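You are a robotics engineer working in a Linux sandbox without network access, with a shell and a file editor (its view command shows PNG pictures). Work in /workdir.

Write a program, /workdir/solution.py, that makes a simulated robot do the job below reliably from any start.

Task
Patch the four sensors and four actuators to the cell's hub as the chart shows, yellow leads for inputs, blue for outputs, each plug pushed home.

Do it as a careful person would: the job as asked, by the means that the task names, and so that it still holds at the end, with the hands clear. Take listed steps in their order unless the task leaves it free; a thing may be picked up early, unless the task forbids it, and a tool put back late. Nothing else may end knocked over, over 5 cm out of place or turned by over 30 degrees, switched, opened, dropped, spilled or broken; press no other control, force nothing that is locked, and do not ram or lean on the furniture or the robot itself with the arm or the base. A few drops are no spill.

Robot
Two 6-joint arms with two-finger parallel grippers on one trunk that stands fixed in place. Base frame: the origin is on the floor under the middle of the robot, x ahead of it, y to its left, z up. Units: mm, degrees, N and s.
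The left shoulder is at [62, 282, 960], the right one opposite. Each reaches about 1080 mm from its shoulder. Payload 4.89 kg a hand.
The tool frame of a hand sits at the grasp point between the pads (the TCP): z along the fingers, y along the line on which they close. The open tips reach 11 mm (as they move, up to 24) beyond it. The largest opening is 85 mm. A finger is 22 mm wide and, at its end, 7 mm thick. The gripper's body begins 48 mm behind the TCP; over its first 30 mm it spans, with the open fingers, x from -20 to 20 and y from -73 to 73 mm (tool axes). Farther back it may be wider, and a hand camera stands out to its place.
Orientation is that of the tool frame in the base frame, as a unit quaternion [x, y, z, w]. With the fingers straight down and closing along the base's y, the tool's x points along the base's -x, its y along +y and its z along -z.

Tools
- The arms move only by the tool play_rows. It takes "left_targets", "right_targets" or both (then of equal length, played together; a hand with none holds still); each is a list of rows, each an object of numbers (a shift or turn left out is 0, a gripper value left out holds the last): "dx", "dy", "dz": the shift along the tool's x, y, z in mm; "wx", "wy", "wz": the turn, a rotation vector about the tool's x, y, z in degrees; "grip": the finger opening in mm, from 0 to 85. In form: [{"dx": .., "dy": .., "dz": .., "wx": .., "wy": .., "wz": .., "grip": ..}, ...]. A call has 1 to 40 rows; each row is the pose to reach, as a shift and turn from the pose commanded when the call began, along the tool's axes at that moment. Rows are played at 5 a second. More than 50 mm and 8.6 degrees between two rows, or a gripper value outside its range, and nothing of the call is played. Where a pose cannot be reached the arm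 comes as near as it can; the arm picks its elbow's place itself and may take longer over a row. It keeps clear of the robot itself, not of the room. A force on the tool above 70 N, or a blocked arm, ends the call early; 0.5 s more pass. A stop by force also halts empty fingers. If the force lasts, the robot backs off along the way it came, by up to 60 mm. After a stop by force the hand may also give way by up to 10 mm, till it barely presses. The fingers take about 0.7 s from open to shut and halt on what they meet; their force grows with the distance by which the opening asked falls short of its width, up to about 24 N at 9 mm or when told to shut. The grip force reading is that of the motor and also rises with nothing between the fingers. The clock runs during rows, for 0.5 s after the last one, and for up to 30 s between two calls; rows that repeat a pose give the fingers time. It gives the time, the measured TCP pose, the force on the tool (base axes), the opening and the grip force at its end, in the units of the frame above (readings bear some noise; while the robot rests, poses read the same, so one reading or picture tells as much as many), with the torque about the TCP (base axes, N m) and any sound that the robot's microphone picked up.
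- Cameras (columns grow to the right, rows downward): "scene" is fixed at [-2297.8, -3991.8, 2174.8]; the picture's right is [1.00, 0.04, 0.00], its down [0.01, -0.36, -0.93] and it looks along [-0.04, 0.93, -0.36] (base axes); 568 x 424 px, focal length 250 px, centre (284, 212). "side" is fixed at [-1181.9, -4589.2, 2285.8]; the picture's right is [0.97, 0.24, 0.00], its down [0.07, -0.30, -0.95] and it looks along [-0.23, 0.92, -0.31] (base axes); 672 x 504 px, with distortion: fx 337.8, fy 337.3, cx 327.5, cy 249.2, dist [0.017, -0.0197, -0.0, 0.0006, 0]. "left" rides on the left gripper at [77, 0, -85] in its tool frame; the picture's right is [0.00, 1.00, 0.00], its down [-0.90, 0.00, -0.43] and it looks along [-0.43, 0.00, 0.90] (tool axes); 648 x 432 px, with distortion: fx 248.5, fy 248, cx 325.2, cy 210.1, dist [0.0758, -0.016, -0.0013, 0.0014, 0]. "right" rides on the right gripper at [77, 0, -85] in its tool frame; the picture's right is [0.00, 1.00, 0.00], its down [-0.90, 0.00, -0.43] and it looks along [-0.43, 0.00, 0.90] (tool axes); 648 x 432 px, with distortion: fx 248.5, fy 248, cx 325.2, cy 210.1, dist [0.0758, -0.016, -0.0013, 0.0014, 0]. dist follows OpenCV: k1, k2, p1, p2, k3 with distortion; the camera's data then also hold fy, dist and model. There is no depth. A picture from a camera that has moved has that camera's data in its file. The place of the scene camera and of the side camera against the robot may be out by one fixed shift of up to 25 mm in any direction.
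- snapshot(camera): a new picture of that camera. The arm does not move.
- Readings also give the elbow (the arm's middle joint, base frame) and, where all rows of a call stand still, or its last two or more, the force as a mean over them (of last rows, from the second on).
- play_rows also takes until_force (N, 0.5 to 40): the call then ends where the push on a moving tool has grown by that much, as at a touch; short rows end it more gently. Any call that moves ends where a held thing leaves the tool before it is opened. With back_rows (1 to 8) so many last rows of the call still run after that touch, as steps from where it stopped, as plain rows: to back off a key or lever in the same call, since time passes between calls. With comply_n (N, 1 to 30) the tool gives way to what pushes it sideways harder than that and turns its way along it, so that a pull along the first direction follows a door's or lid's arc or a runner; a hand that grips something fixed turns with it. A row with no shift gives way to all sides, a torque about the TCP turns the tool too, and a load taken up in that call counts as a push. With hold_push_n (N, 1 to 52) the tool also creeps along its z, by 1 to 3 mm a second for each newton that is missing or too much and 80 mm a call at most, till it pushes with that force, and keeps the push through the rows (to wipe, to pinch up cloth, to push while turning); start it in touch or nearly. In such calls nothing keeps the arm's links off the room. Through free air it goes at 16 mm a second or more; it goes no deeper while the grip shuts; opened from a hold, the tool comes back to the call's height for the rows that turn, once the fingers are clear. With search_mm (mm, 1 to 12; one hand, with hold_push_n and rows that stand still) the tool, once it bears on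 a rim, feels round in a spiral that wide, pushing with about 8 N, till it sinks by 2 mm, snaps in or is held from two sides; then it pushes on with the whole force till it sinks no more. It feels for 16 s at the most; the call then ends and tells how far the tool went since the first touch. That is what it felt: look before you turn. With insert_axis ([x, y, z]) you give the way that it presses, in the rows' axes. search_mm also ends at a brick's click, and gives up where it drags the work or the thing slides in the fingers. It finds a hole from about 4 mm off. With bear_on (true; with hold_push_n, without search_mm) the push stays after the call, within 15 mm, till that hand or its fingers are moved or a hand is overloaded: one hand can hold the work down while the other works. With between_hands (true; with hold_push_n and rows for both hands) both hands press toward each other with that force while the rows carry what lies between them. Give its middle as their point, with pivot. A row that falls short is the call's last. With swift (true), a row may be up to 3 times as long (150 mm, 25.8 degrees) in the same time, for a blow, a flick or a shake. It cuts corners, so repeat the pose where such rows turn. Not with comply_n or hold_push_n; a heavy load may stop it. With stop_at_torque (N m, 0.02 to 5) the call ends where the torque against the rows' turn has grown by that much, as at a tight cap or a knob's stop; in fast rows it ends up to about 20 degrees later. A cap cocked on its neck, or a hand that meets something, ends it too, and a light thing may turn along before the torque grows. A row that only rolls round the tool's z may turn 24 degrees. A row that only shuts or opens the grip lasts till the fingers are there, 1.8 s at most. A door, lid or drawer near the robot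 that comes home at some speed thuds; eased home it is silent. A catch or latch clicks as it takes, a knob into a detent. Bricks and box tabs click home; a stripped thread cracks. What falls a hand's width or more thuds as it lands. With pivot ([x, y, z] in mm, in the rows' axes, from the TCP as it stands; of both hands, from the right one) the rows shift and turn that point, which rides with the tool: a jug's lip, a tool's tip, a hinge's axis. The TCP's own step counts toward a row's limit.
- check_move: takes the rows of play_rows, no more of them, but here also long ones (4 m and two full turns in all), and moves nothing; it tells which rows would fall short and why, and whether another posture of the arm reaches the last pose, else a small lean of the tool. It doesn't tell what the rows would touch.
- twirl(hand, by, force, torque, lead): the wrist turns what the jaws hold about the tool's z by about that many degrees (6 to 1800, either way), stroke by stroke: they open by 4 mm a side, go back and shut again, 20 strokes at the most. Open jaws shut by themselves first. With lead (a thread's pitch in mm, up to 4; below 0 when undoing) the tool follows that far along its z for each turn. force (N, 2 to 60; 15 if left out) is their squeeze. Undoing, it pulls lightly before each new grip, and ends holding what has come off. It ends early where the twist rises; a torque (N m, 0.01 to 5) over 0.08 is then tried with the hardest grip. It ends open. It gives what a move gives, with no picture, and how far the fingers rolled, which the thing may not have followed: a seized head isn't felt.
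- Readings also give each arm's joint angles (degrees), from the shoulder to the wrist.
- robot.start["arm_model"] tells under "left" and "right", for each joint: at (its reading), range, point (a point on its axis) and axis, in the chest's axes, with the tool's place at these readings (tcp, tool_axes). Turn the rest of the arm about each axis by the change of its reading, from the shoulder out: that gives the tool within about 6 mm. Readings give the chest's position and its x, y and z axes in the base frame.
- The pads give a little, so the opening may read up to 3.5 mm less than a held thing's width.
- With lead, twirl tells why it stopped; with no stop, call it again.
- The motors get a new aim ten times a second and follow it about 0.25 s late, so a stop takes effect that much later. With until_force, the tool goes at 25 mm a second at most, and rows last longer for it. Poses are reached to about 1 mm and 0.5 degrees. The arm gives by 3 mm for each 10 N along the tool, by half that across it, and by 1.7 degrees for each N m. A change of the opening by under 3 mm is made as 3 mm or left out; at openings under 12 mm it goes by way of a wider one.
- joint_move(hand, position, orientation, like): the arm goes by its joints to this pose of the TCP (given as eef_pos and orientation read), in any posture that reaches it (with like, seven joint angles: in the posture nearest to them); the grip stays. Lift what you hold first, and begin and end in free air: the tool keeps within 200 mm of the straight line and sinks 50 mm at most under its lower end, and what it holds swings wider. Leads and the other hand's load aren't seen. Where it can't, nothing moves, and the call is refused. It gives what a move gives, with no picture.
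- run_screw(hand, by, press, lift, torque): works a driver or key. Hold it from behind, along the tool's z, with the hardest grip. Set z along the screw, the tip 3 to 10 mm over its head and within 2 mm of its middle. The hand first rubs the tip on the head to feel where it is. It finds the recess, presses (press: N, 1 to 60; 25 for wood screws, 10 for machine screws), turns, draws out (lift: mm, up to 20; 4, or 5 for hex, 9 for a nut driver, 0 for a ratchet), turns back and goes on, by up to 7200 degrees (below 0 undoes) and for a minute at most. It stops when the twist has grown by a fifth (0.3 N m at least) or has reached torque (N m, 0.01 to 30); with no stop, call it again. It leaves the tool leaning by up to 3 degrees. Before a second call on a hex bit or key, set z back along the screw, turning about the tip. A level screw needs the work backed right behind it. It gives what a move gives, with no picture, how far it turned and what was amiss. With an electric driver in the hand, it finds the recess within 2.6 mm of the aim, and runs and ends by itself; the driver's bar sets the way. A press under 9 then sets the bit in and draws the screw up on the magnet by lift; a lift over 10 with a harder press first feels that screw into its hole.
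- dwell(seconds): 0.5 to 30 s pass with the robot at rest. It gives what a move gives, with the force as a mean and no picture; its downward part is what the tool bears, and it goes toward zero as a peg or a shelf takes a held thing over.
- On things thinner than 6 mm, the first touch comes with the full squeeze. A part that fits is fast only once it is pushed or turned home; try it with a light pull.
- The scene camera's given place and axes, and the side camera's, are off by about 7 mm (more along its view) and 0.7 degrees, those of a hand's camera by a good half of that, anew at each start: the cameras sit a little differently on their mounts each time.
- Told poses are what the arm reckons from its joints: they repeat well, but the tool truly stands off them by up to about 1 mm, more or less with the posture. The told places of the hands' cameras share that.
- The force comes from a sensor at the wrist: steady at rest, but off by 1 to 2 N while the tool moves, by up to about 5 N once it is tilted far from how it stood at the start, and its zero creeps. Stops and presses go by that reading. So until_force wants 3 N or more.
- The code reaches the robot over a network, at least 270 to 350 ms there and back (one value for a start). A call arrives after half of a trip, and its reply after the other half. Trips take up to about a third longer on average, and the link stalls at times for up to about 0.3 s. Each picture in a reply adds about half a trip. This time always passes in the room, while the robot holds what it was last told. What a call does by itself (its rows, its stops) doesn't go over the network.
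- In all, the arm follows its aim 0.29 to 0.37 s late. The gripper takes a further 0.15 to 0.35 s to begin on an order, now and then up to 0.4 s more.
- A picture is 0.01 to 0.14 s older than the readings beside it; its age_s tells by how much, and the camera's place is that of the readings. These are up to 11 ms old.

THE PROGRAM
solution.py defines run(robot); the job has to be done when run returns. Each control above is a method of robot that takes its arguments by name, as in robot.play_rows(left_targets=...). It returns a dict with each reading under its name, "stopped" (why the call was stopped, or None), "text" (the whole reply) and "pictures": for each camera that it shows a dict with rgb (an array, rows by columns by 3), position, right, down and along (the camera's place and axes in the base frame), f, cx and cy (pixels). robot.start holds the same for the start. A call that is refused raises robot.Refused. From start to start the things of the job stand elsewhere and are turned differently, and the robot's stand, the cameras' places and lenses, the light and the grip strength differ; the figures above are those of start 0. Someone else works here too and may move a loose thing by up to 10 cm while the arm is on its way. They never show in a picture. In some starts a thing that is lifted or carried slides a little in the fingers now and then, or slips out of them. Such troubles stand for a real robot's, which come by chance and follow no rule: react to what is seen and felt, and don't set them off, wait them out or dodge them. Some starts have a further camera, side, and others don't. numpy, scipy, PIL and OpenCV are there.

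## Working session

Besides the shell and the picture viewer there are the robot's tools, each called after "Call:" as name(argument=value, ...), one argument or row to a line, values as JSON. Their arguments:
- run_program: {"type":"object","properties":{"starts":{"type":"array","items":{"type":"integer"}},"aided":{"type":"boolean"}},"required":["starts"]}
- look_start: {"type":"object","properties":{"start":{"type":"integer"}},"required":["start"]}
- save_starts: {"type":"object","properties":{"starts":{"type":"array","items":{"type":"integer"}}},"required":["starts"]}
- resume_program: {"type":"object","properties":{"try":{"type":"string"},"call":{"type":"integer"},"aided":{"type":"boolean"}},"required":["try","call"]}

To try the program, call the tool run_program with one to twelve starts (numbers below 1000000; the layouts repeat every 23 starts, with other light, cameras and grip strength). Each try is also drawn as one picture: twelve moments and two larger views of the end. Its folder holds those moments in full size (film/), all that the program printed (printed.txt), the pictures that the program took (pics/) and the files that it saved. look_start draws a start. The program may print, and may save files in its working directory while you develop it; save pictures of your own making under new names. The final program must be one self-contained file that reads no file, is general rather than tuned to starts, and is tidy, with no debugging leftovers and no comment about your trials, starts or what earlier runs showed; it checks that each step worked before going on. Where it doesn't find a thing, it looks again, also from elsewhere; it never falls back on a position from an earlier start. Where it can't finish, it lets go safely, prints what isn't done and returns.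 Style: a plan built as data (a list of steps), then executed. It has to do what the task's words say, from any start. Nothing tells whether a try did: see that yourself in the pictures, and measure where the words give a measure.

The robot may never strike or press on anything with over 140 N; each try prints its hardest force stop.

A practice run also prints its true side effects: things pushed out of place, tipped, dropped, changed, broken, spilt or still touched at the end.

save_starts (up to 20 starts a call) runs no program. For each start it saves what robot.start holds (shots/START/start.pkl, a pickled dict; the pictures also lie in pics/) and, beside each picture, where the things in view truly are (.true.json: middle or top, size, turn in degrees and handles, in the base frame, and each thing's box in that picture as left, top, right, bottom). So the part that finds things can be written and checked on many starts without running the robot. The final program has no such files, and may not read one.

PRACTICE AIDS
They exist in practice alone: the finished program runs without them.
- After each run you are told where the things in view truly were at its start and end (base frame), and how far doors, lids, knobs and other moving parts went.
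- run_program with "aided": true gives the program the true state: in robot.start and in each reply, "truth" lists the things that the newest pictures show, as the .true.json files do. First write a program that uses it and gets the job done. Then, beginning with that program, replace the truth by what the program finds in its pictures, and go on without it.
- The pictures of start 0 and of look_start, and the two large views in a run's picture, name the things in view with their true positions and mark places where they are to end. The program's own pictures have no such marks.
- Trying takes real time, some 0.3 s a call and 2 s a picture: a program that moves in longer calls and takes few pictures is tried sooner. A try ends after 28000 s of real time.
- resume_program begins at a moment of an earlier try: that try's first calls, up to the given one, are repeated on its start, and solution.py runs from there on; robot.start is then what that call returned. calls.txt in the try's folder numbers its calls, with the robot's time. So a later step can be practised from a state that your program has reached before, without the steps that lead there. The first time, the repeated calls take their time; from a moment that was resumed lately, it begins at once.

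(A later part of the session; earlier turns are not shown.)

View /workdir/view/m0.png

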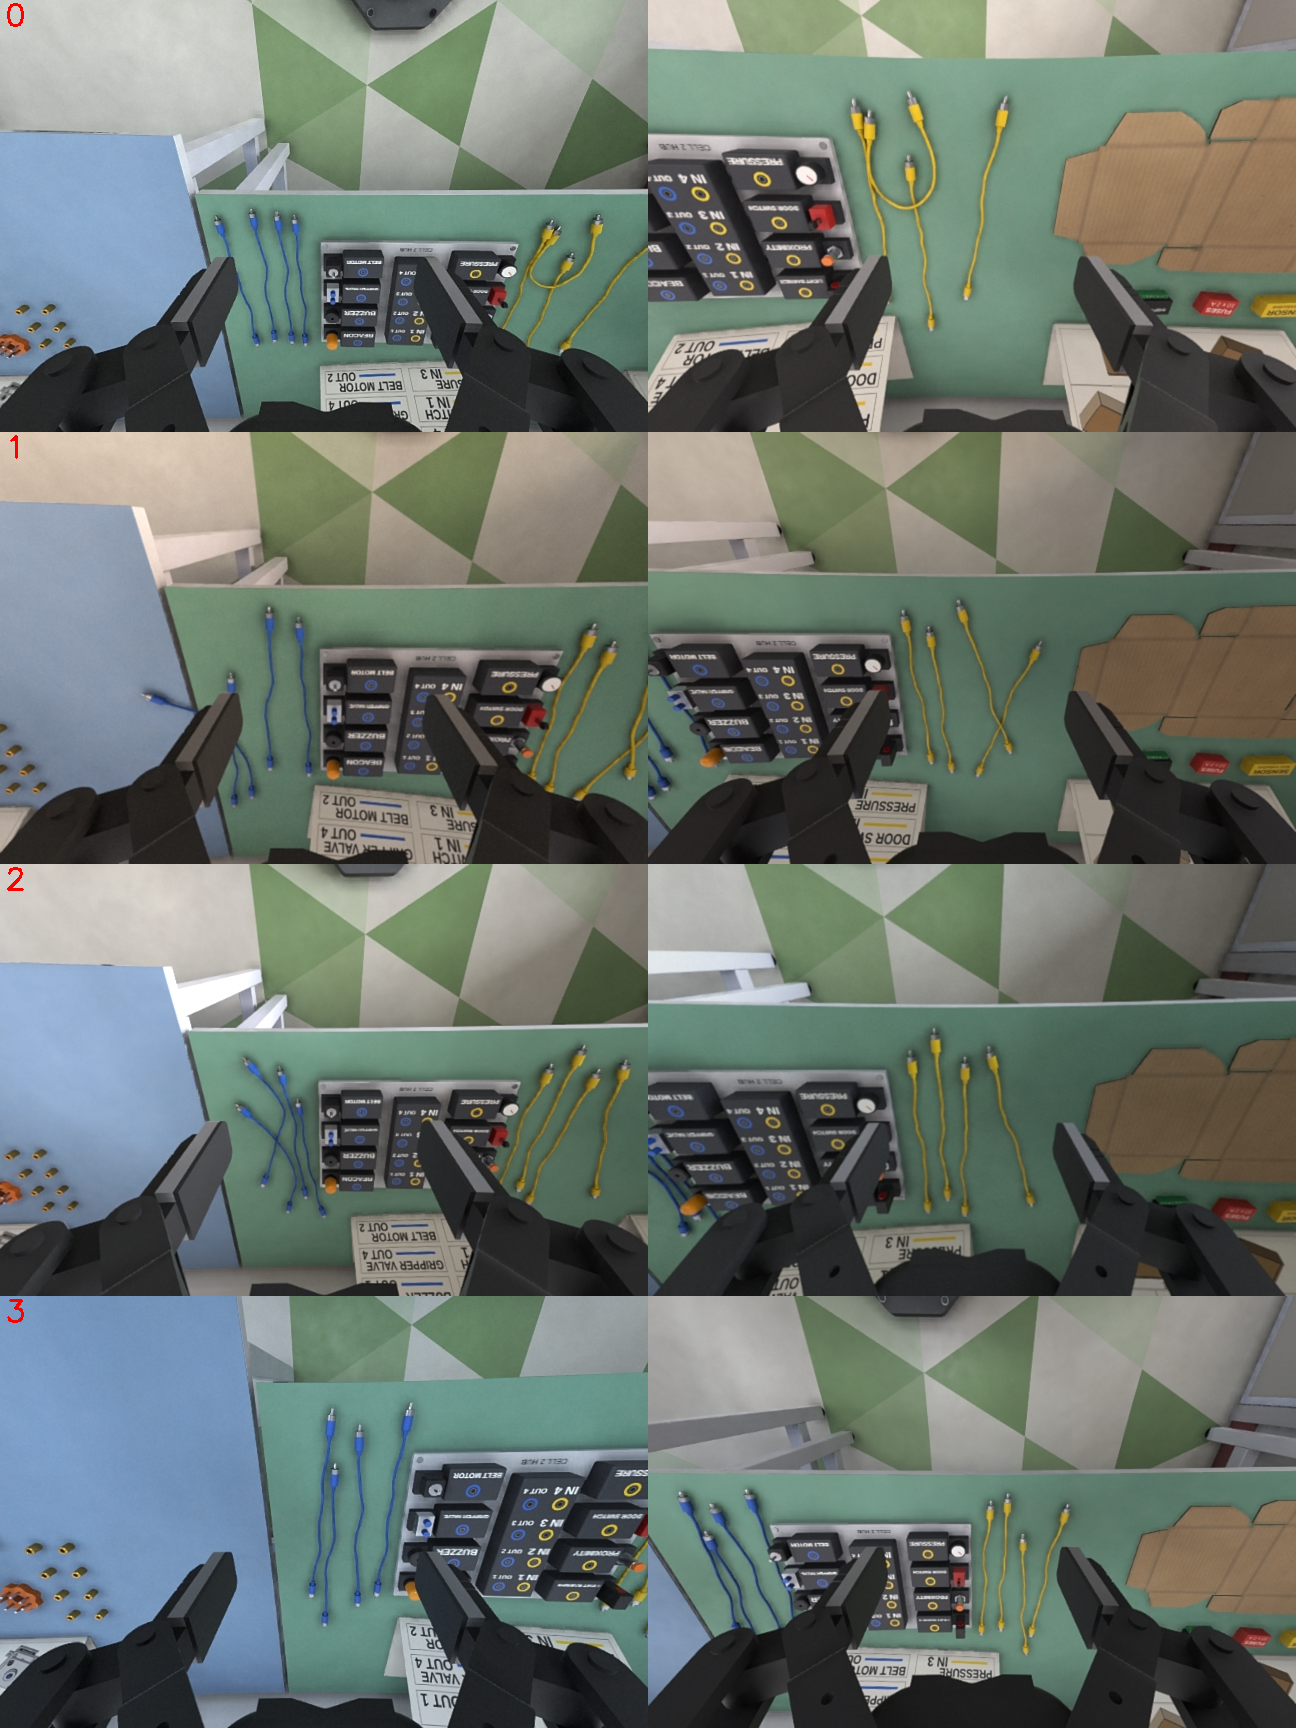

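View /workdir/view/m1.png

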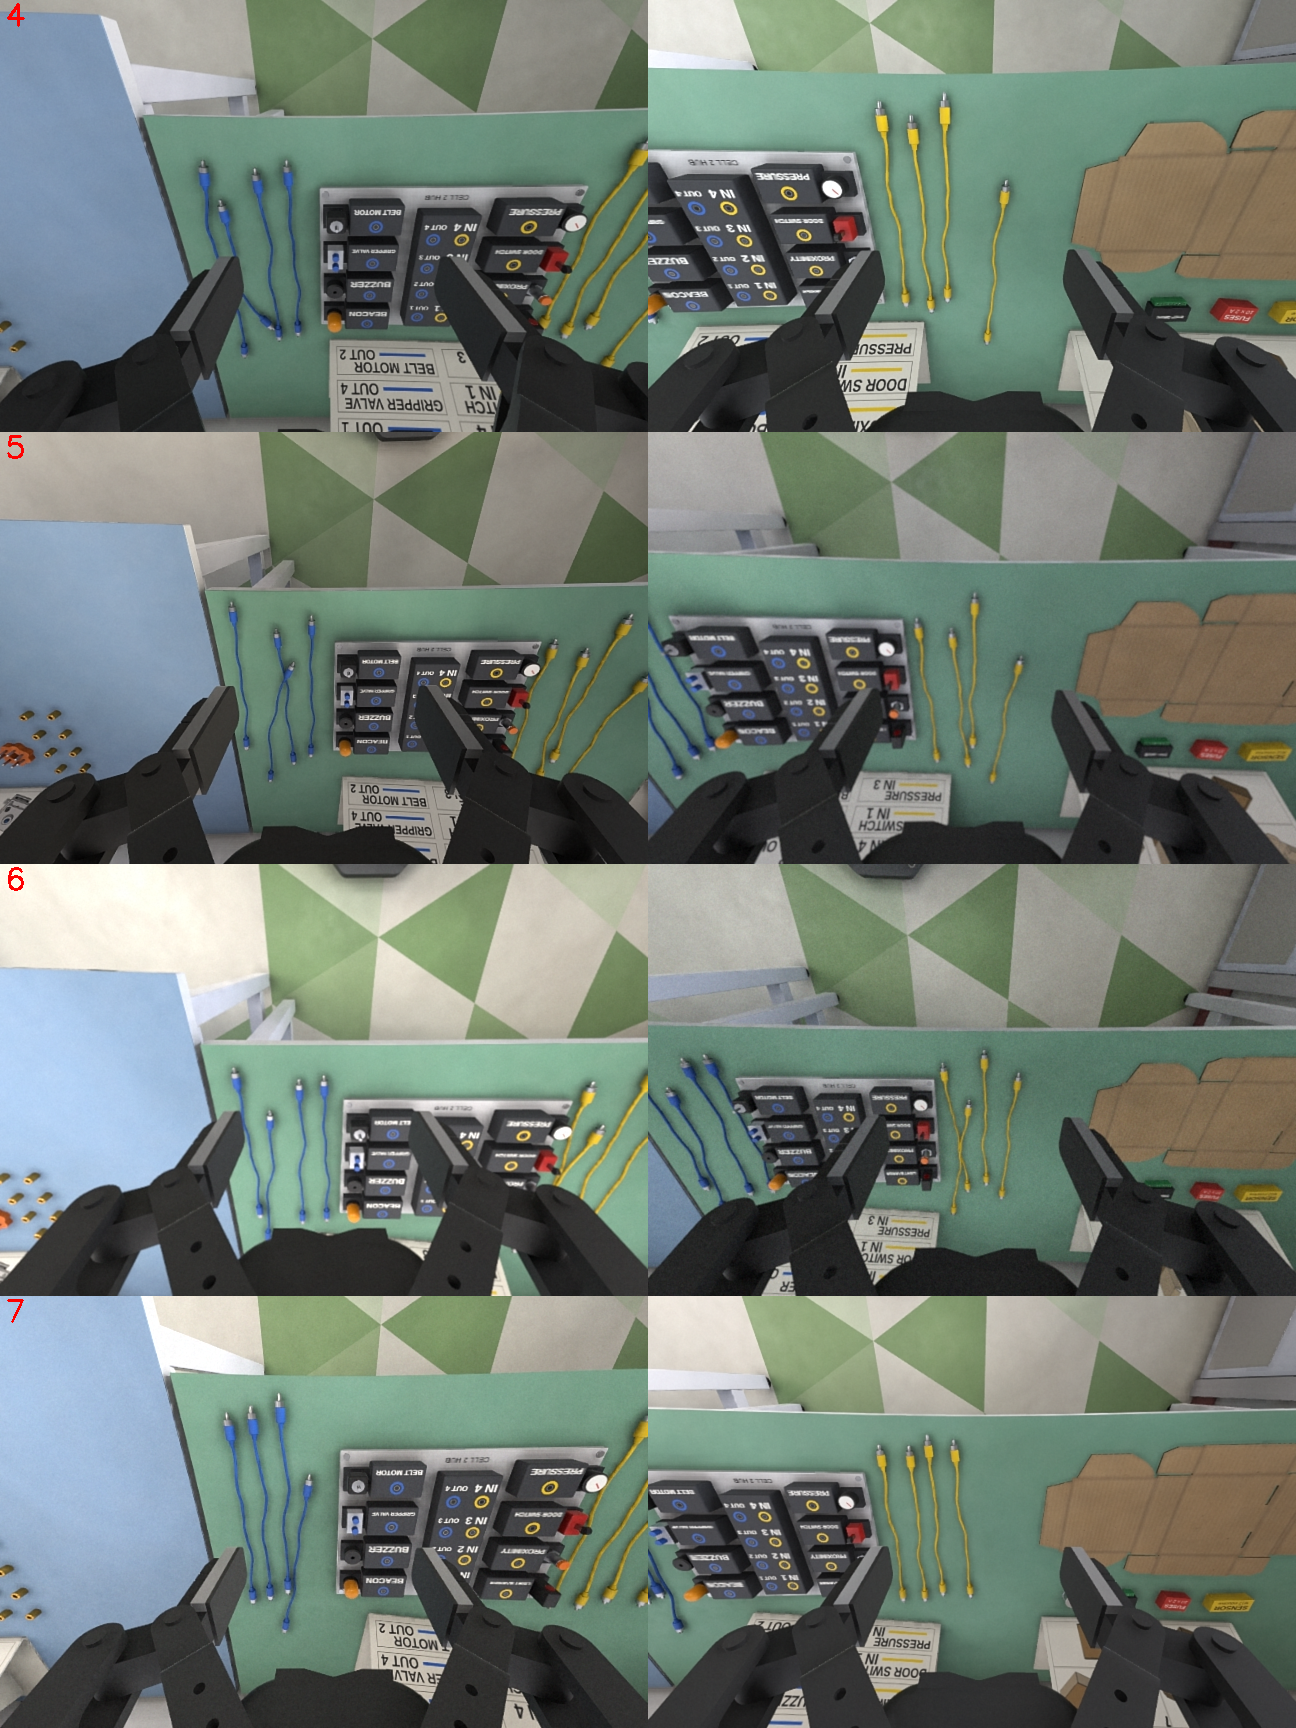

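```bash
cd /workdir; cat > mont2.py <<'E'
import sys, pickle, numpy as np, cv2
def load(s): return pickle.load(open(f'shots/{s}/start.pkl','rb'))
for g,ss in enumerate([range(8,16),range(16,23)]):
    rows=[]
    for s in ss:
        d=load(s)
        r=np.hstack([d['pictures'][c]['rgb'][80:380,100:500] for c in('right','left')]).copy()
        cv2.putText(r,str(s),(5,25),0,1,(255,0,0),2)
        rows.append(r)
    if len(rows)%2: rows.append(rows[-1]*0)
    cv2.imwrite(f'view/n{g}.png',np.vstack([np.hstack(rows[i:i+2]) for i in range(0,len(rows),2)])[...,::-1])
E
python3 mont2.py
python3 - <<'E'
import json
for s in range(23):
    seen={}
    for c in ['scene','side','left','right']:
        for t in json.load(open(f'/workdir/shots/{s}/pics/000_{c}.true.json'))['things']:
            seen[(t['name'],tuple(t['centre']))]=t
    print(s,set(k[0] for k in seen), ' | '.join(f"{k[0][0]}{[int(a) for a in k[1]]}{int(t['yaw'])}/{t['tilt']}" for k,t in seen.items() if 'plug' in k[0]))
E
```

```text
0 {'blue plug', 'blue lead', 'yellow plug', 'yellow lead'} y[652, 137, 746]-89/90 | y[723, 197, 746]-91/90 | y[1036, 207, 746]-91/90 | y[641, 213, 747]-75/90 | y[665, 150, 746]78/90 | y[647, 328, 746]-99/90 | y[957, 279, 746]-99/90 | b[643, -323, 746]-88/90 | b[956, -314, 746]-88/90 | b[636, -355, 746]-88/90
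1 {'blue plug', 'blue lead', 'yellow plug', 'yellow lead'} y[659, 123, 746]-86/90 | y[972, 143, 746]-86/90 | y[687, 162, 746]-86/90 | y[999, 186, 746]-86/90 | y[641, 216, 746]-73/90 | y[940, 310, 747]-72/88 | y[713, 344, 746]-108/90 | y[1011, 249, 746]-108/90 | b[648, -307, 746]-89/90 | b[961, -300, 746]-89/90
2 {'blue plug', 'blue lead', 'yellow plug', 'yellow lead'} y[668, 236, 746]-90/90 | y[982, 236, 746]-90/90 | y[634, 274, 746]-89/90 | y[947, 278, 746]-89/90 | y[678, 317, 746]-91/90 | y[992, 311, 746]-91/90 | y[661, 358, 746]-74/90 | y[963, 442, 746]-74/90 | b[739, -215, 746]-84/90 | b[1049, -170, 746]-74/90
3 {'blue plug', 'blue lead', 'yellow plug', 'yellow lead'} y[655, 231, 746]-92/90 | y[968, 218, 746]-92/90 | y[641, 262, 746]-90/90 | y[954, 263, 746]-90/90 | y[726, 297, 746]-84/90 | y[1038, 328, 746]-84/90 | y[661, 370, 746]-96/90 | y[973, 336, 746]-96/90 | b[633, -191, 746]-93/90 | b[946, -207, 746]-93/90
4 {'blue plug', 'blue lead', 'yellow plug', 'yellow lead'} y[637, 240, 746]-91/90 | y[951, 233, 746]-91/90 | y[653, 279, 746]-90/90 | y[967, 279, 746]-90/90 | y[628, 323, 746]-92/90 | y[941, 311, 746]-92/90 | y[743, 408, 746]-94/90 | y[1056, 386, 746]-94/90 | b[661, -220, 746]-90/90 | b[974, -221, 746]-90/90
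5 {'blue plug', 'blue lead', 'yellow plug', 'yellow lead'} y[699, 120, 746]-87/90 | y[1012, 138, 746]-87/90 | y[717, 180, 746]-85/90 | y[1029, 208, 746]-85/90 | y[653, 219, 746]-90/90 | y[967, 219, 746]-90/90 | y[771, 305, 746]-97/90 | y[1083, 268, 746]-97/90 | b[650, -318, 746]-92/90 | b[963, -327, 746]-92/90
6 {'blue plug', 'blue lead', 'yellow plug', 'yellow lead'} y[751, 312, 746]-96/90 | y[1062, 273, 746]-95/90 | y[668, 265, 746]-85/90 | y[978, 310, 746]-86/90 | y[641, 343, 746]-88/90 | y[954, 355, 746]-88/90 | y[688, 410, 746]-93/90 | y[1001, 395, 746]-93/90 | b[656, -159, 746]-89/90 | b[970, -153, 746]-89/90
7 {'blue plug', 'blue lead', 'yellow plug', 'yellow lead'} y[652, 180, 746]-90/90 | y[966, 179, 746]-90/90 | y[653, 229, 746]-90/90 | y[967, 229, 746]-90/90 | y[636, 261, 746]-89/90 | y[949, 269, 746]-89/90 | y[643, 306, 746]-85/90 | y[955, 331, 746]-85/90 | b[739, -275, 746]-100/90 | b[1048, -329, 746]-100/90
8 {'blue plug', 'blue lead', 'yellow plug', 'yellow lead'} y[702, 236, 746]-99/90 | y[637, 263, 746]-91/90 | y[950, 257, 746]-91/90 | y[664, 409, 746]-107/90 | y[959, 305, 746]-110/90 | y[675, 349, 746]-82/90 | y[978, 427, 746]-77/90 | b[655, -210, 746]-90/90 | b[969, -209, 746]-90/90 | b[660, -247, 746]-111/90
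9 {'blue plug', 'blue lead', 'yellow plug', 'yellow lead'} y[642, 244, 746]-94/90 | y[954, 221, 746]-94/90 | y[669, 282, 746]-93/90 | y[982, 264, 746]-93/90 | y[626, 310, 746]86/90 | y[931, 246, 746]69/90 | y[721, 382, 746]-102/90 | y[1024, 301, 746]-112/90 | b[665, -222, 746]-89/90 | b[978, -214, 746]-87/90
10 {'blue plug', 'blue lead', 'yellow plug', 'yellow lead'} y[717, 189, 746]-90/90 | y[1030, 191, 746]-90/90 | y[627, 226, 746]-93/90 | y[940, 209, 746]-93/90 | y[693, 275, 746]-95/90 | y[1005, 247, 746]-95/90 | y[664, 348, 746]-100/90 | y[972, 293, 746]-100/90 | b[655, -246, 746]-94/90 | b[968, -270, 746]-94/90
11 {'blue plug', 'blue lead', 'yellow plug', 'yellow lead'} y[754, 273, 746]-90/90 | y[1066, 295, 746]-87/90 | y[727, 315, 746]-99/90 | y[1034, 256, 746]-97/90 | y[668, 364, 746]-94/90 | y[981, 343, 746]-94/90 | y[688, 478, 746]-99/90 | y[997, 426, 746]-99/90 | b[652, -171, 746]-91/90 | b[965, -179, 746]-92/90
12 {'blue plug', 'blue lead', 'yellow plug', 'yellow lead'} y[629, 125, 746]-86/90 | y[941, 145, 746]-86/90 | y[641, 170, 746]-87/90 | y[954, 184, 746]-87/90 | y[719, 200, 746]-87/90 | y[1032, 215, 746]-87/90 | y[648, 266, 746]-89/90 | y[962, 273, 746]-89/90 | b[634, -277, 746]-99/90 | b[945, -321, 746]-97/90
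13 {'blue plug', 'blue lead', 'yellow plug', 'yellow lead'} y[756, 322, 750]-118/90 | y[1050, 246, 746]-83/90 | y[733, 245, 746]-38/90 | y[760, 540, 749]18/90 | y[646, 324, 746]-93/90 | y[959, 303, 746]-94/90 | y[624, 392, 746]-89/90 | y[938, 400, 746]-89/90 | b[625, -199, 746]-90/90 | b[939, -201, 746]-90/90
14 {'blue plug', 'blue lead', 'yellow plug', 'yellow lead'} y[639, 170, 746]-85/90 | y[951, 196, 746]-85/90 | y[649, 212, 746]-85/90 | y[961, 237, 746]-85/90 | y[653, 269, 746]-90/90 | y[967, 269, 746]-90/90 | y[629, 384, 746]-100/90 | y[938, 330, 746]-100/90 | b[668, -252, 746]-93/90 | b[981, -271, 746]-93/90
15 {'blue plug', 'blue lead', 'yellow plug', 'yellow lead'} y[671, 236, 746]-88/90 | y[984, 247, 746]-88/90 | y[647, 274, 746]-89/90 | y[961, 281, 746]-89/90 | y[680, 316, 746]-91/90 | y[994, 312, 746]-91/90 | y[693, 348, 746]-90/90 | y[1007, 345, 746]-91/90 | b[645, -197, 746]-95/90 | b[957, -227, 746]-96/90
16 {'blue plug', 'blue lead', 'yellow plug', 'yellow lead'} y[654, 289, 746]-89/90 | y[968, 295, 746]-89/90 | y[633, 325, 746]-88/90 | y[946, 337, 746]-88/90 | y[667, 366, 746]-88/90 | y[980, 374, 746]-89/90 | y[744, 456, 746]-101/90 | y[1051, 395, 746]-101/90 | b[722, -154, 746]-95/90 | b[1034, -184, 746]-95/90
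17 {'blue plug', 'blue lead', 'yellow plug', 'yellow lead'} y[666, 322, 746]-91/90 | y[980, 319, 746]-91/90 | y[657, 380, 746]-94/90 | y[969, 359, 746]-94/90 | y[739, 493, 747]-111/88 | y[1032, 381, 746]-110/90 | y[643, 436, 746]-85/90 | y[952, 487, 746]-82/90 | b[672, -116, 746]-91/90 | b[986, -121, 746]-91/90
18 {'blue plug', 'blue lead', 'yellow plug', 'yellow lead'} y[633, 147, 746]-91/90 | y[946, 147, 747]-92/89 | y[705, 177, 746]-99/90 | y[1011, 114, 746]-100/90 | y[637, 203, 746]-86/90 | y[950, 227, 746]-86/90 | y[758, 293, 746]-100/90 | y[1067, 241, 746]-100/90 | b[660, -308, 746]-89/90 | b[974, -300, 746]-89/90
19 {'blue plug', 'blue lead', 'yellow plug', 'yellow lead'} y[652, 218, 746]-90/90 | y[966, 220, 746]-90/90 | y[626, 252, 746]-89/90 | y[940, 259, 746]-89/90 | y[745, 268, 746]-70/90 | y[1052, 325, 746]-88/90 | y[622, 315, 746]-85/90 | y[936, 333, 746]-87/90 | b[628, -186, 746]-93/90 | b[941, -202, 746]-93/90
20 {'blue plug', 'blue lead', 'yellow plug', 'yellow lead'} y[634, 276, 746]-89/90 | y[947, 279, 746]-89/90 | y[696, 311, 746]-94/90 | y[1009, 288, 746]-94/90 | y[752, 346, 746]-65/90 | y[1047, 414, 746]-104/90 | y[694, 409, 746]-55/90 | y[928, 314, 746]-154/90 | b[737, -185, 746]-100/90 | b[1046, -234, 746]-104/90
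21 {'blue plug', 'blue lead', 'yellow plug', 'yellow lead'} y[651, 332, 746]-90/90 | y[964, 332, 746]-90/90 | y[715, 376, 746]-74/90 | y[1021, 429, 746]-93/90 | y[653, 432, 746]-99/90 | y[961, 372, 746]-108/90 | y[715, 476, 746]-91/90 | y[1028, 469, 746]-91/90 | b[638, -78, 746]-95/90 | b[951, -107, 746]-95/90
22 {'blue plug', 'blue lead', 'yellow plug', 'yellow lead'} y[629, 207, 746]-85/90 | y[941, 232, 746]-85/90 | y[648, 272, 746]-90/90 | y[962, 273, 746]-90/90 | y[678, 308, 746]-88/90 | y[991, 321, 746]-88/90 | y[630, 356, 746]-86/90 | y[942, 377, 746]-86/90 | b[632, -188, 746]-94/90 | b[945, -208, 746]-94/90
```

View /workdir/view/n0.png

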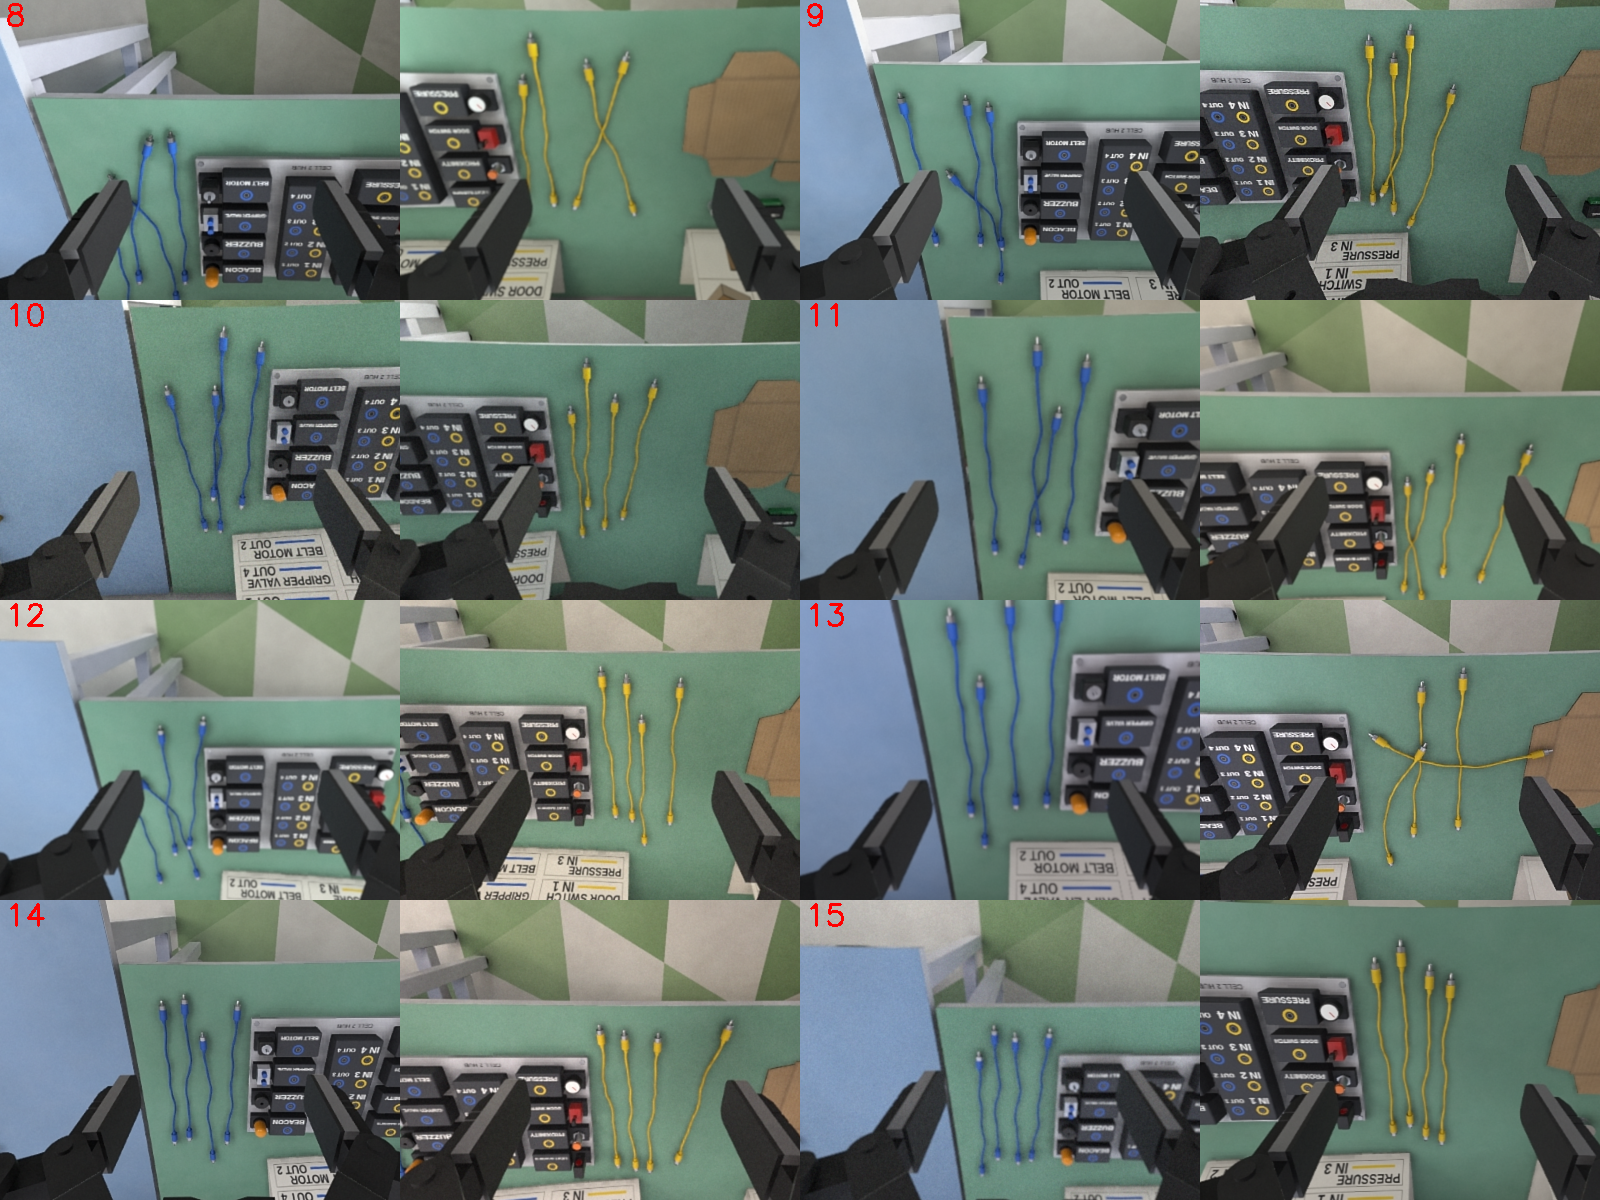

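View /workdir/view/n1.png

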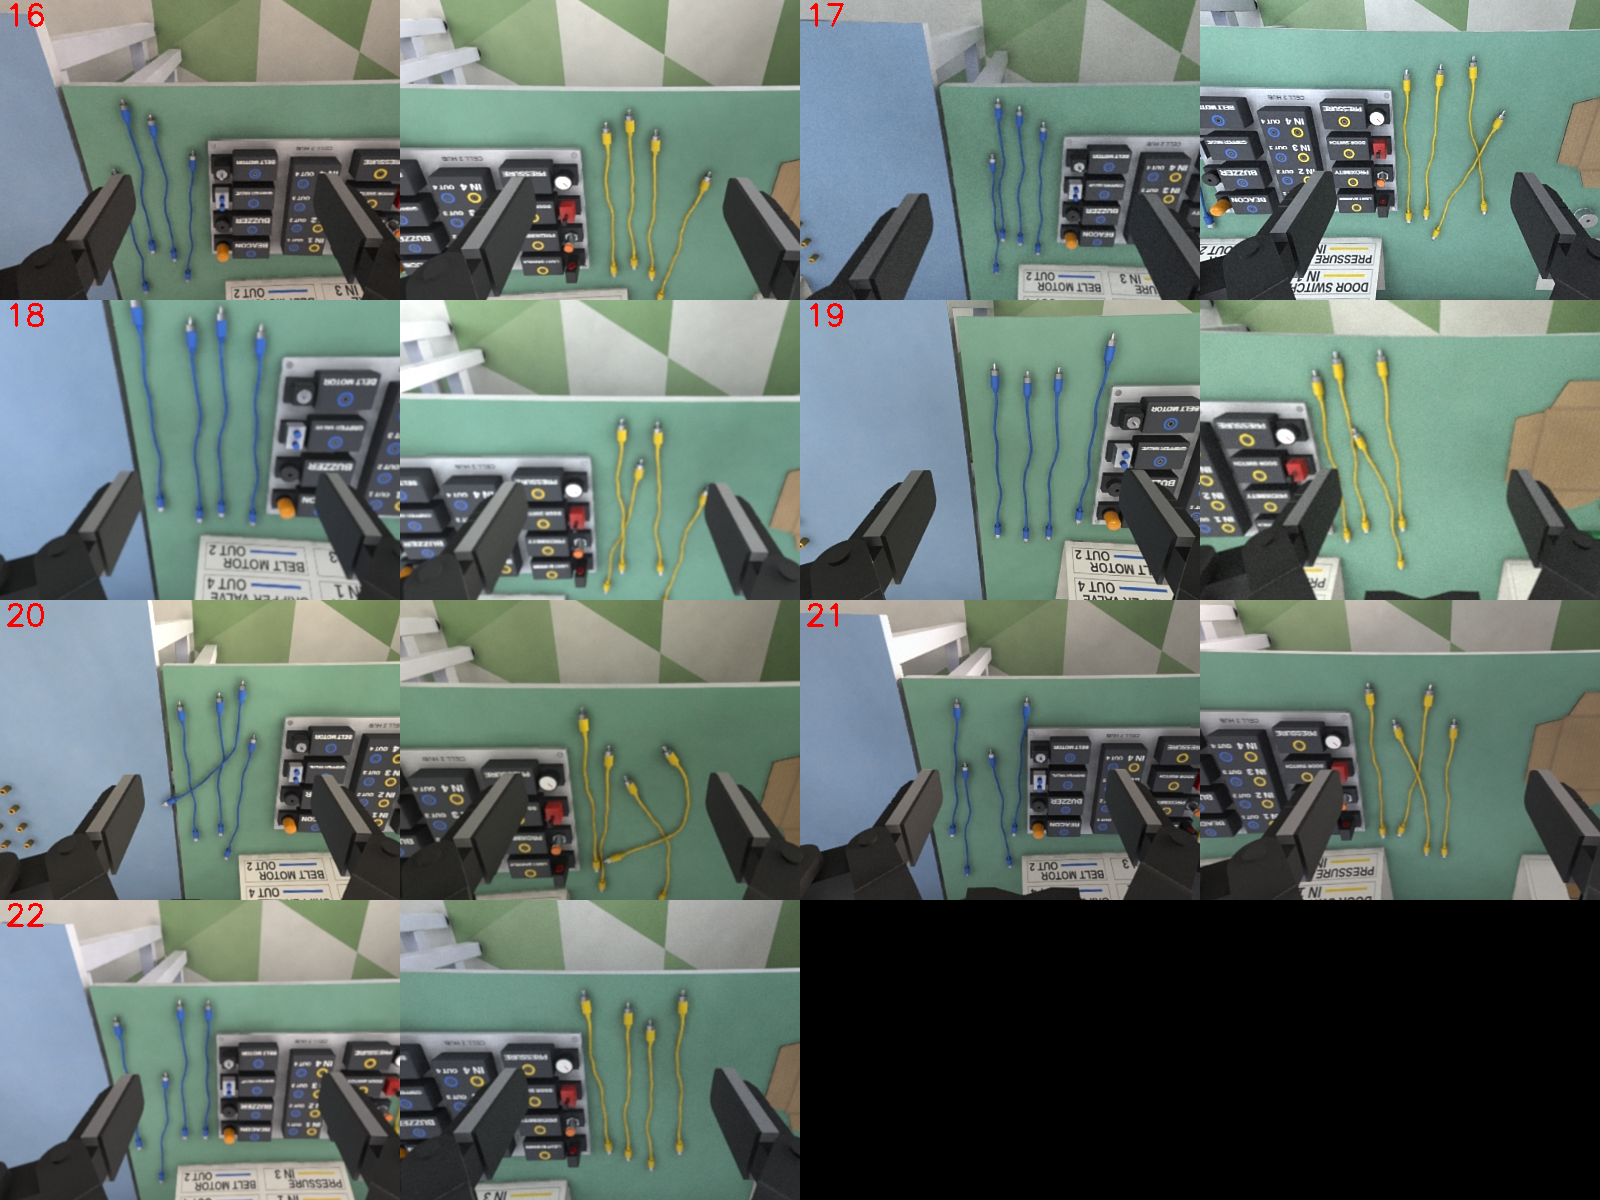

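```bash
cd /workdir; mkdir -p dev; cat > dev/base.py <<'E'
import numpy as np, cv2, pickle, time
from scipy.spatial.transform import Rotation as Rot
UP=np.array([0,0,1.])
def unit(v): v=np.asarray(v,float); return v/np.linalg.norm(v)
def frame(z,x):
    z=unit(z); x=unit(np.asarray(x,float)-np.dot(x,z)*z); return np.column_stack([x,np.cross(z,x),z])
def rotv(v): return Rot.from_rotvec(np.radians(v)).as_matrix()
class Arm:
    def __init__(s,robot,hand):
        s.r=robot; s.h=hand; s.last=robot.start; s.sync(robot.start)
    def sync(s,rep):
        s.p=np.array(rep[s.h+'_eef_pos'],float); s.R=Rot.from_quat(rep[s.h+'_orientation']).as_matrix()
    def rows(s,p,R,step=40,ang=8,grip=None,minn=1):
        d=s.R.T@(np.asarray(p,float)-s.p); w=np.degrees(Rot.from_matrix(s.R.T@R).as_rotvec())
        n=int(max(minn,np.ceil(np.linalg.norm(d)/step),np.ceil(np.linalg.norm(w)/ang)))
        out=[]
        for i in range(1,n+1):
            r=dict(zip(['dx','dy','dz','wx','wy','wz'],map(float,np.r_[d,w]*i/n)))
            if grip is not None: r['grip']=float(grip)
            out.append(r)
        return out
    def go(s,p,R=None,step=40,ang=8,grip=None,minn=1,hold=0,**kw):
        R=s.R if R is None else R
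        rows=s.rows(p,R,step,ang,grip,minn); rows+= [rows[-1]]*hold
        t=time.time()
        rep=s.r.play_rows(**{s.h+'_targets':rows},**kw); s.last=rep
        s.p=np.asarray(p,float); s.R=R
        m=np.array(rep[s.h+'_eef_pos'])
        print(s.h,'go',np.round(p,1),'->',m,'stop',rep['stopped'],'F',rep[s.h+'_contact_force'],'w',rep[s.h+'_grip_width'],'t',rep['time_s'],'q',rep[s.h+'_joint angles'],list(rep.get('pictures',{})),round(time.time()-t,1))
        if rep['stopped'] or np.linalg.norm(m-s.p)>4: print(rep['text']); s.sync(rep)
        return rep
    def snap(s,name=None):
        rep=s.r.snapshot(camera=s.h); pic=rep['pictures'][s.h]
        pic=dict(pic); pic['tcp']=rep.get(s.h+'_eef_pos'); pic['quat']=rep.get(s.h+'_orientation'); pic['truth']=rep.get('truth')
        if name: pickle.dump(pic,open(name+'.pkl','wb'))
        return pic
    def cam_pose(s,c,along,down):
        # tool pose that puts the camera at c
        Rc=np.column_stack([np.array([0,1,0.]),unit([-.9026,0,-.4305]),unit([-.4305,0,.9026])])
        a=unit(along); d=unit(np.asarray(down,float)-np.dot(down,a)*a)
        R=np.column_stack([np.cross(d,a),d,a])@Rc.T
        return np.asarray(c,float)-R@np.array([77,0,-85.]),R
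E
cat > dev/e1.py <<'E'
def run(robot):
    L=Arm(robot,'left'); R=Arm(robot,'right')
    p,M=R.cam_pose([850,-70,1050],[0,0,-1],[1,0,0]); rep=R.go(p,M); print(rep['text']); print(list(rep))
    R.snap('a0')
    for i,(x,y,z) in enumerate([(800,-170,940),(900,-170,940),(800,-70,940),(900,-70,940),(800,30,940),(900,30,940)]):
        p,M=R.cam_pose([x,y,z],[0,0,-1],[1,0,0]); R.go(p,M); R.snap(f'b{i}')
    p,M=R.cam_pose([880,-70,1020],[1,0,-.6],[0,0,1]); R.go(p,M); R.snap('c0')
    p,M=R.cam_pose([640,-70,880],[1,0,-.6],[0,0,1]); R.go(p+[0,0,100],M); R.go(p,M); R.snap('c1')
    p,M=R.cam_pose([670,-330,880],[0,0,-1],[1,0,0]); R.go(p+[0,0,100],M); R.go(p,M); R.snap('d0')
    p,M=L.cam_pose([660,328,872],[0,0,-1],[1,0,0]); L.go(p,M); L.snap('d1')
    print(robot.snapshot(camera='left')['text'])
E
cat dev/base.py dev/e1.py > solution.py
```

```text
(no output)
```

Call:
run_program(
  starts=[0],
  aided=true,
)

```text
start 0: the program ran to its end; ended at 30 s after 25 calls; force stops 0; side effects: none; picture: runs/003_start0/film.png
truly, at the start (base frame, mm): yellow lead middle [809.0, 137.0, 743.0]; yellow plug middle [652.0, 137.0, 746.0], turned -89.0 degrees; yellow lead middle [880.0, 202.0, 743.0]; yellow plug middle [723.0, 197.0, 746.0], turned -91.0 degrees; yellow plug middle [1036.0, 207.0, 746.0], turned -91.0 degrees; yellow lead middle [735.0, 188.0, 745.0]; yellow plug middle [641.0, 213.0, 747.0], turned -75.0 degrees; yellow plug middle [665.0, 150.0, 746.0], turned 78.0 degrees; yellow lead middle [802.0, 302.0, 743.0]; yellow plug middle [647.0, 328.0, 746.0], turned -99.0 degrees; yellow plug middle [957.0, 279.0, 746.0], turned -99.0 degrees; blue lead middle [799.0, -318.0, 743.0]; blue plug middle [643.0, -323.0, 746.0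], turned -88.0 degrees; blue plug middle [956.0, -314.0, 746.0], turned -88.0 degrees; blue lead middle [793.0, -350.0, 743.0]; blue plug middle [636.0, -355.0, 746.0], turned -88.0 degrees
truly, at the end (base frame, mm): yellow plug middle [723.0, 197.0, 746.0], turned -91.0 degrees; yellow lead middle [735.0, 188.0, 745.0]; yellow plug middle [641.0, 213.0, 747.0], turned -75.0 degrees; yellow lead middle [802.0, 302.0, 743.0]; yellow plug middle [647.0, 328.0, 746.0], turned -99.0 degrees; blue lead middle [799.0, -318.0, 743.0]; blue plug middle [643.0, -323.0, 746.0], turned -88.0 degrees; blue lead middle [793.0, -350.0, 743.0]; blue plug middle [636.0, -355.0, 746.0], turned -88.0 degrees; blue lead middle [788.0, -392.0, 743.0]; blue plug middle [631.0, -400.0, 746.0], turned -88.0 degrees; blue lead middle [802.0, -447.0, 743.0]; blue plug middle [646.0, -464.0, 746.0], turned -84.0 degrees; brown spares box lid flap middle [770.0, 445.0, 741.0], turned to 0.0 degrees (shut 90.0, open 0.0); brown spares box right lid wing middle [671.0, 534.0, 741.0], turned to 0.0 degrees (shut 90.0, open 0.0); brown spares box lid middle [770.0, 537.0, 741.0], turned to 0.0 degrees (shut 90.0, open 0.0)
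truly, parts that move: brown spares box lid flap turns from 90 (shut) to 0 (open) degrees: 0 at the start, 0 to 0 on the way, 0 at the end; brown spares box right lid wing turns from 90 (shut) to 0 (open) degrees: 0 at the start, 0 to 0 on the way, 0 at the end; brown spares box lid turns from 90 (shut) to 0 (open) degrees: 0 at the start, 0 to 0 on the way, 0 at the end
, -0.208]
right_contact_force: [-3.0, 1.1, 0.3]
right_torque: [-0.18, -0.41, 0.05]
right_grip_width: 85.1
right_grip_force: 0.0
right_joint angles: [9.1, 79.2, 0.0, 2.3, 57.9, 85.9, 8.3]
right_elbow: [471.1, -347.1, 1040.0]
right hand out of reach, approached as far as the arm can: row 1 (row 1: joint 3 at its end (1 is at the shoulder); short by 26.0 mm and 1.0 degrees)
right joints allow a turn about the tool's z of: [160.0, -180.0]
chest position: [-0.1, 0.2, 960.0]
chest axes: [[1.0, 0.0, 0.0], [0.0, 1.0, 0.0], [0.0, 0.0, 1.0]]
right go [932.9  30.  830.1] -> [ 825.8 -142.3  836.3] stop None F [-3.1, 0.3, -0.4] w 85.1 t 13.7 q [9.2, 79.6, 0.0, 1.5, 57.5, 85.8, 8.4] [] 0.8
time_s: 13.7
left_eef_pos: [693.4, 293.8, 1019.0]
left_orientation: [0.0, 1.0, 0.0, 0.0]
left_contact_force: [-0.2, -0.3, 0.5]
left_torque: [0.0, -0.04, 0.01]
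left_grip_width: 85.1
left_grip_force: 0.0
left_joint angles: [-0.7, 20.9, 0.0, 83.2, 104.1, 90.0, -0.7]
left_elbow: [211.8, 414.9, 1357.0]
right_eef_pos: [825.8, -142.3, 836.3]
right_orientation: [0.001, 0.978, 0.004, -0.207]
right_contact_force: [-3.1, 0.3, -0.4]
right_torque: [-0.09, -0.39, -0.01]
right_grip_width: 85.1
right_grip_force: 0.2
right_joint angles: [9.2, 79.6, 0.0, 1.5, 57.5, 85.8, 8.4]
right_elbow: [472.1, -345.9, 1037.0]
right hand out of reach, approached as far as the arm can: row 1 (row 1: joint 3 at its end (1 is at the shoulder); short by 32.0 mm and 0.0 degrees)
right joints allow a turn about the tool's z of: [160.0, -180.0]
chest position: [-0.1, 0.2, 960.0]
chest axes: [[1.0, 0.0, 0.0], [0.0, 1.0, 0.0], [0.0, 0.0, 1.0]]
right go [991.1 -70.  991.7] -> [991.3 -70.6 991.3] stop None F [3.0, -1.4, -0.2] w 85.1 t 16.8 q [14.8, 64.7, 0.0, 25.6, 123.0, 98.2, 12.5] [] 1.4
right go [751.1 -70.  951.7] -> [751.8 -70.7 951.4] stop None F [3.9, -1.4, 0.3] w 85.1 t 19.6 q [20.4, 33.2, 0.0, 90.4, 155.8, 101.3, 17.2] [] 1.3
right go [751.1 -70.  851.7] -> [751.6 -70.3 851.7] stop None F [3.6, -1.0, 0.3] w 85.1 t 21.2 q [20.4, 41.7, 0.0, 93.3, 167.0, 101.3, 17.2] [] 0.7
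right go [ 702.9 -330.   870.1] -> [ 702.7 -329.7  869.9] stop None F [-3.0, 1.4, -0.1] w 85.1 t 24.3 q [-3.4, 41.9, 0.0, 69.7, 86.4, 91.3, -2.9] [] 1.3
right go [ 702.9 -330.   770.1] -> [ 702.8 -330.   769.5] stop None F [-3.4, 1.0, 0.8] w 85.1 t 25.8 q [-3.4, 48.6, 0.0, 73.8, 97.0, 91.4, -2.9] [] 1.0
left go [692.9 328.  762.1] -> [693.2 327.6 762.2] stop None F [0.5, 0.2, 0.3] w 85.1 t 28.7 q [-3.3, 48.1, 0.0, 76.0, 98.6, 91.4, -2.9] [] 1.3
taken
```

```bash
cd /workdir; ls runs/003_start0 runs/003_start0/*/ | head -80; grep ' go ' runs/003_start0/printed.txt; head -24 runs/003_start0/printed.txt | tail -8; cat runs/003_start0/calls.txt | head -8
```

```text
runs/003_start0:
a0.pkl
b0.pkl
b1.pkl
b2.pkl
b3.pkl
b4.pkl
b5.pkl
c0.pkl
c1.pkl
calls.txt
d0.pkl
d1.pkl
film
film.png
pics
printed.txt
solution.py

runs/003_start0/film/:
00_0s.png
01_6s.png
02_6s.png
03_11s.png
04_11s.png
05_17s.png
06_17s.png
07_24s.png
08_24s.png
09_29s.png
10_29s.png
11_30s.png

runs/003_start0/pics/:
000_left.json
000_left.png
000_right.json
000_right.png
000_scene.json
000_scene.png
000_side.json
000_side.png
002_right.json
002_right.png
005_right.json
005_right.png
007_right.json
007_right.png
009_right.json
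009_right.png
011_right.json
011_right.png
014_right.json
014_right.png
016_right.json
016_right.png
019_right.json
019_right.png
022_right.json
022_right.png
026_right.json
026_right.png
028_left.json
028_left.png
029_left.json
029_left.png
right go [882.9 -70.  940.1] -> [ 798.3 -112.7  968.5] stop None F [-2.8, 0.2, 0.2] w 85.1 t 3.2 q [11.7, 69.8, 0.0, 2.0, 52.4, 86.0, 11.0] [] 1.6
right go [ 832.9 -170.   830.1] -> [ 827.9 -167.5  838.7] stop None F [-2.8, 0.1, 0.1] w 85.1 t 5.5 q [7.6, 78.5, 0.0, 3.3, 57.2, 86.4, 6.9] [] 1.2
right go [ 932.9 -170.   830.1] -> [ 829.  -167.2  838.6] stop None F [-3.0, 0.8, 0.0] w 85.1 t 7.2 q [7.6, 79.1, 0.0, 2.2, 56.8, 86.5, 6.9] [] 0.7
right go [832.9 -70.  830.1] -> [ 827.4 -157.1  837.1] stop None F [-2.7, 0.2, 0.3] w 85.1 t 8.8 q [8.2, 79.7, 0.0, 1.2, 56.6, 86.2, 7.6] [] 0.9
right go [932.9 -70.  830.1] -> [ 827.1 -156.2  837.1] stop None F [-2.8, 0.3, 0.1] w 85.1 t 10.4 q [8.3, 79.7, 0.0, 1.1, 56.6, 86.1, 7.6] [] 0.7
right go [832.9  30.  830.1] -> [ 826.2 -144.7  836.2] stop None F [-3.0, 1.1, 0.3] w 85.1 t 12.1 q [9.1, 79.2, 0.0, 2.3, 57.9, 85.9, 8.3] [] 0.7
right go [932.9  30.  830.1] -> [ 825.8 -142.3  836.3] stop None F [-3.1, 0.3, -0.4] w 85.1 t 13.7 q [9.2, 79.6, 0.0, 1.5, 57.5, 85.8, 8.4] [] 0.8
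right go [991.1 -70.  991.7] -> [991.3 -70.6 991.3] stop None F [3.0, -1.4, -0.2] w 85.1 t 16.8 q [14.8, 64.7, 0.0, 25.6, 123.0, 98.2, 12.5] [] 1.4
right go [751.1 -70.  951.7] -> [751.8 -70.7 951.4] stop None F [3.9, -1.4, 0.3] w 85.1 t 19.6 q [20.4, 33.2, 0.0, 90.4, 155.8, 101.3, 17.2] [] 1.3
right go [751.1 -70.  851.7] -> [751.6 -70.3 851.7] stop None F [3.6, -1.0, 0.3] w 85.1 t 21.2 q [20.4, 41.7, 0.0, 93.3, 167.0, 101.3, 17.2] [] 0.7
right go [ 702.9 -330.   870.1] -> [ 702.7 -329.7  869.9] stop None F [-3.0, 1.4, -0.1] w 85.1 t 24.3 q [-3.4, 41.9, 0.0, 69.7, 86.4, 91.3, -2.9] [] 1.3
right go [ 702.9 -330.   770.1] -> [ 702.8 -330.   769.5] stop None F [-3.4, 1.0, 0.8] w 85.1 t 25.8 q [-3.4, 48.6, 0.0, 73.8, 97.0, 91.4, -2.9] [] 1.0
left go [692.9 328.  762.1] -> [693.2 327.6 762.2] stop None F [0.5, 0.2, 0.3] w 85.1 t 28.7 q [-3.3, 48.1, 0.0, 76.0, 98.6, 91.4, -2.9] [] 1.3
right_joint angles: [11.7, 69.8, 0.0, 2.0, 52.4, 86.0, 11.0]
right_elbow: [449.1, -332.0, 1107.0]
right hand out of reach, approached as far as the arm can: row 10 (row 10: joint 3 at its end (1 is at the shoulder); short by 23.0 mm and 1.0 degrees)
right joints allow a turn about the tool's z of: [160.0, -180.0]
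chest position: [-0.1, 0.2, 960.0]
chest axes: [[1.0, 0.0, 0.0], [0.0, 1.0, 0.0], [0.0, 0.0, 1.0]]
time_s: 3.2
left_eef_pos: [693.5, 293.8, 1019.0]
1 3.2 s play_rows
2 3.6 s snapshot
3 5.5 s play_rows
4 5.8 s snapshot
5 7.2 s play_rows
6 7.5 s snapshot
7 8.8 s play_rows
8 9.1 s snapshot
```

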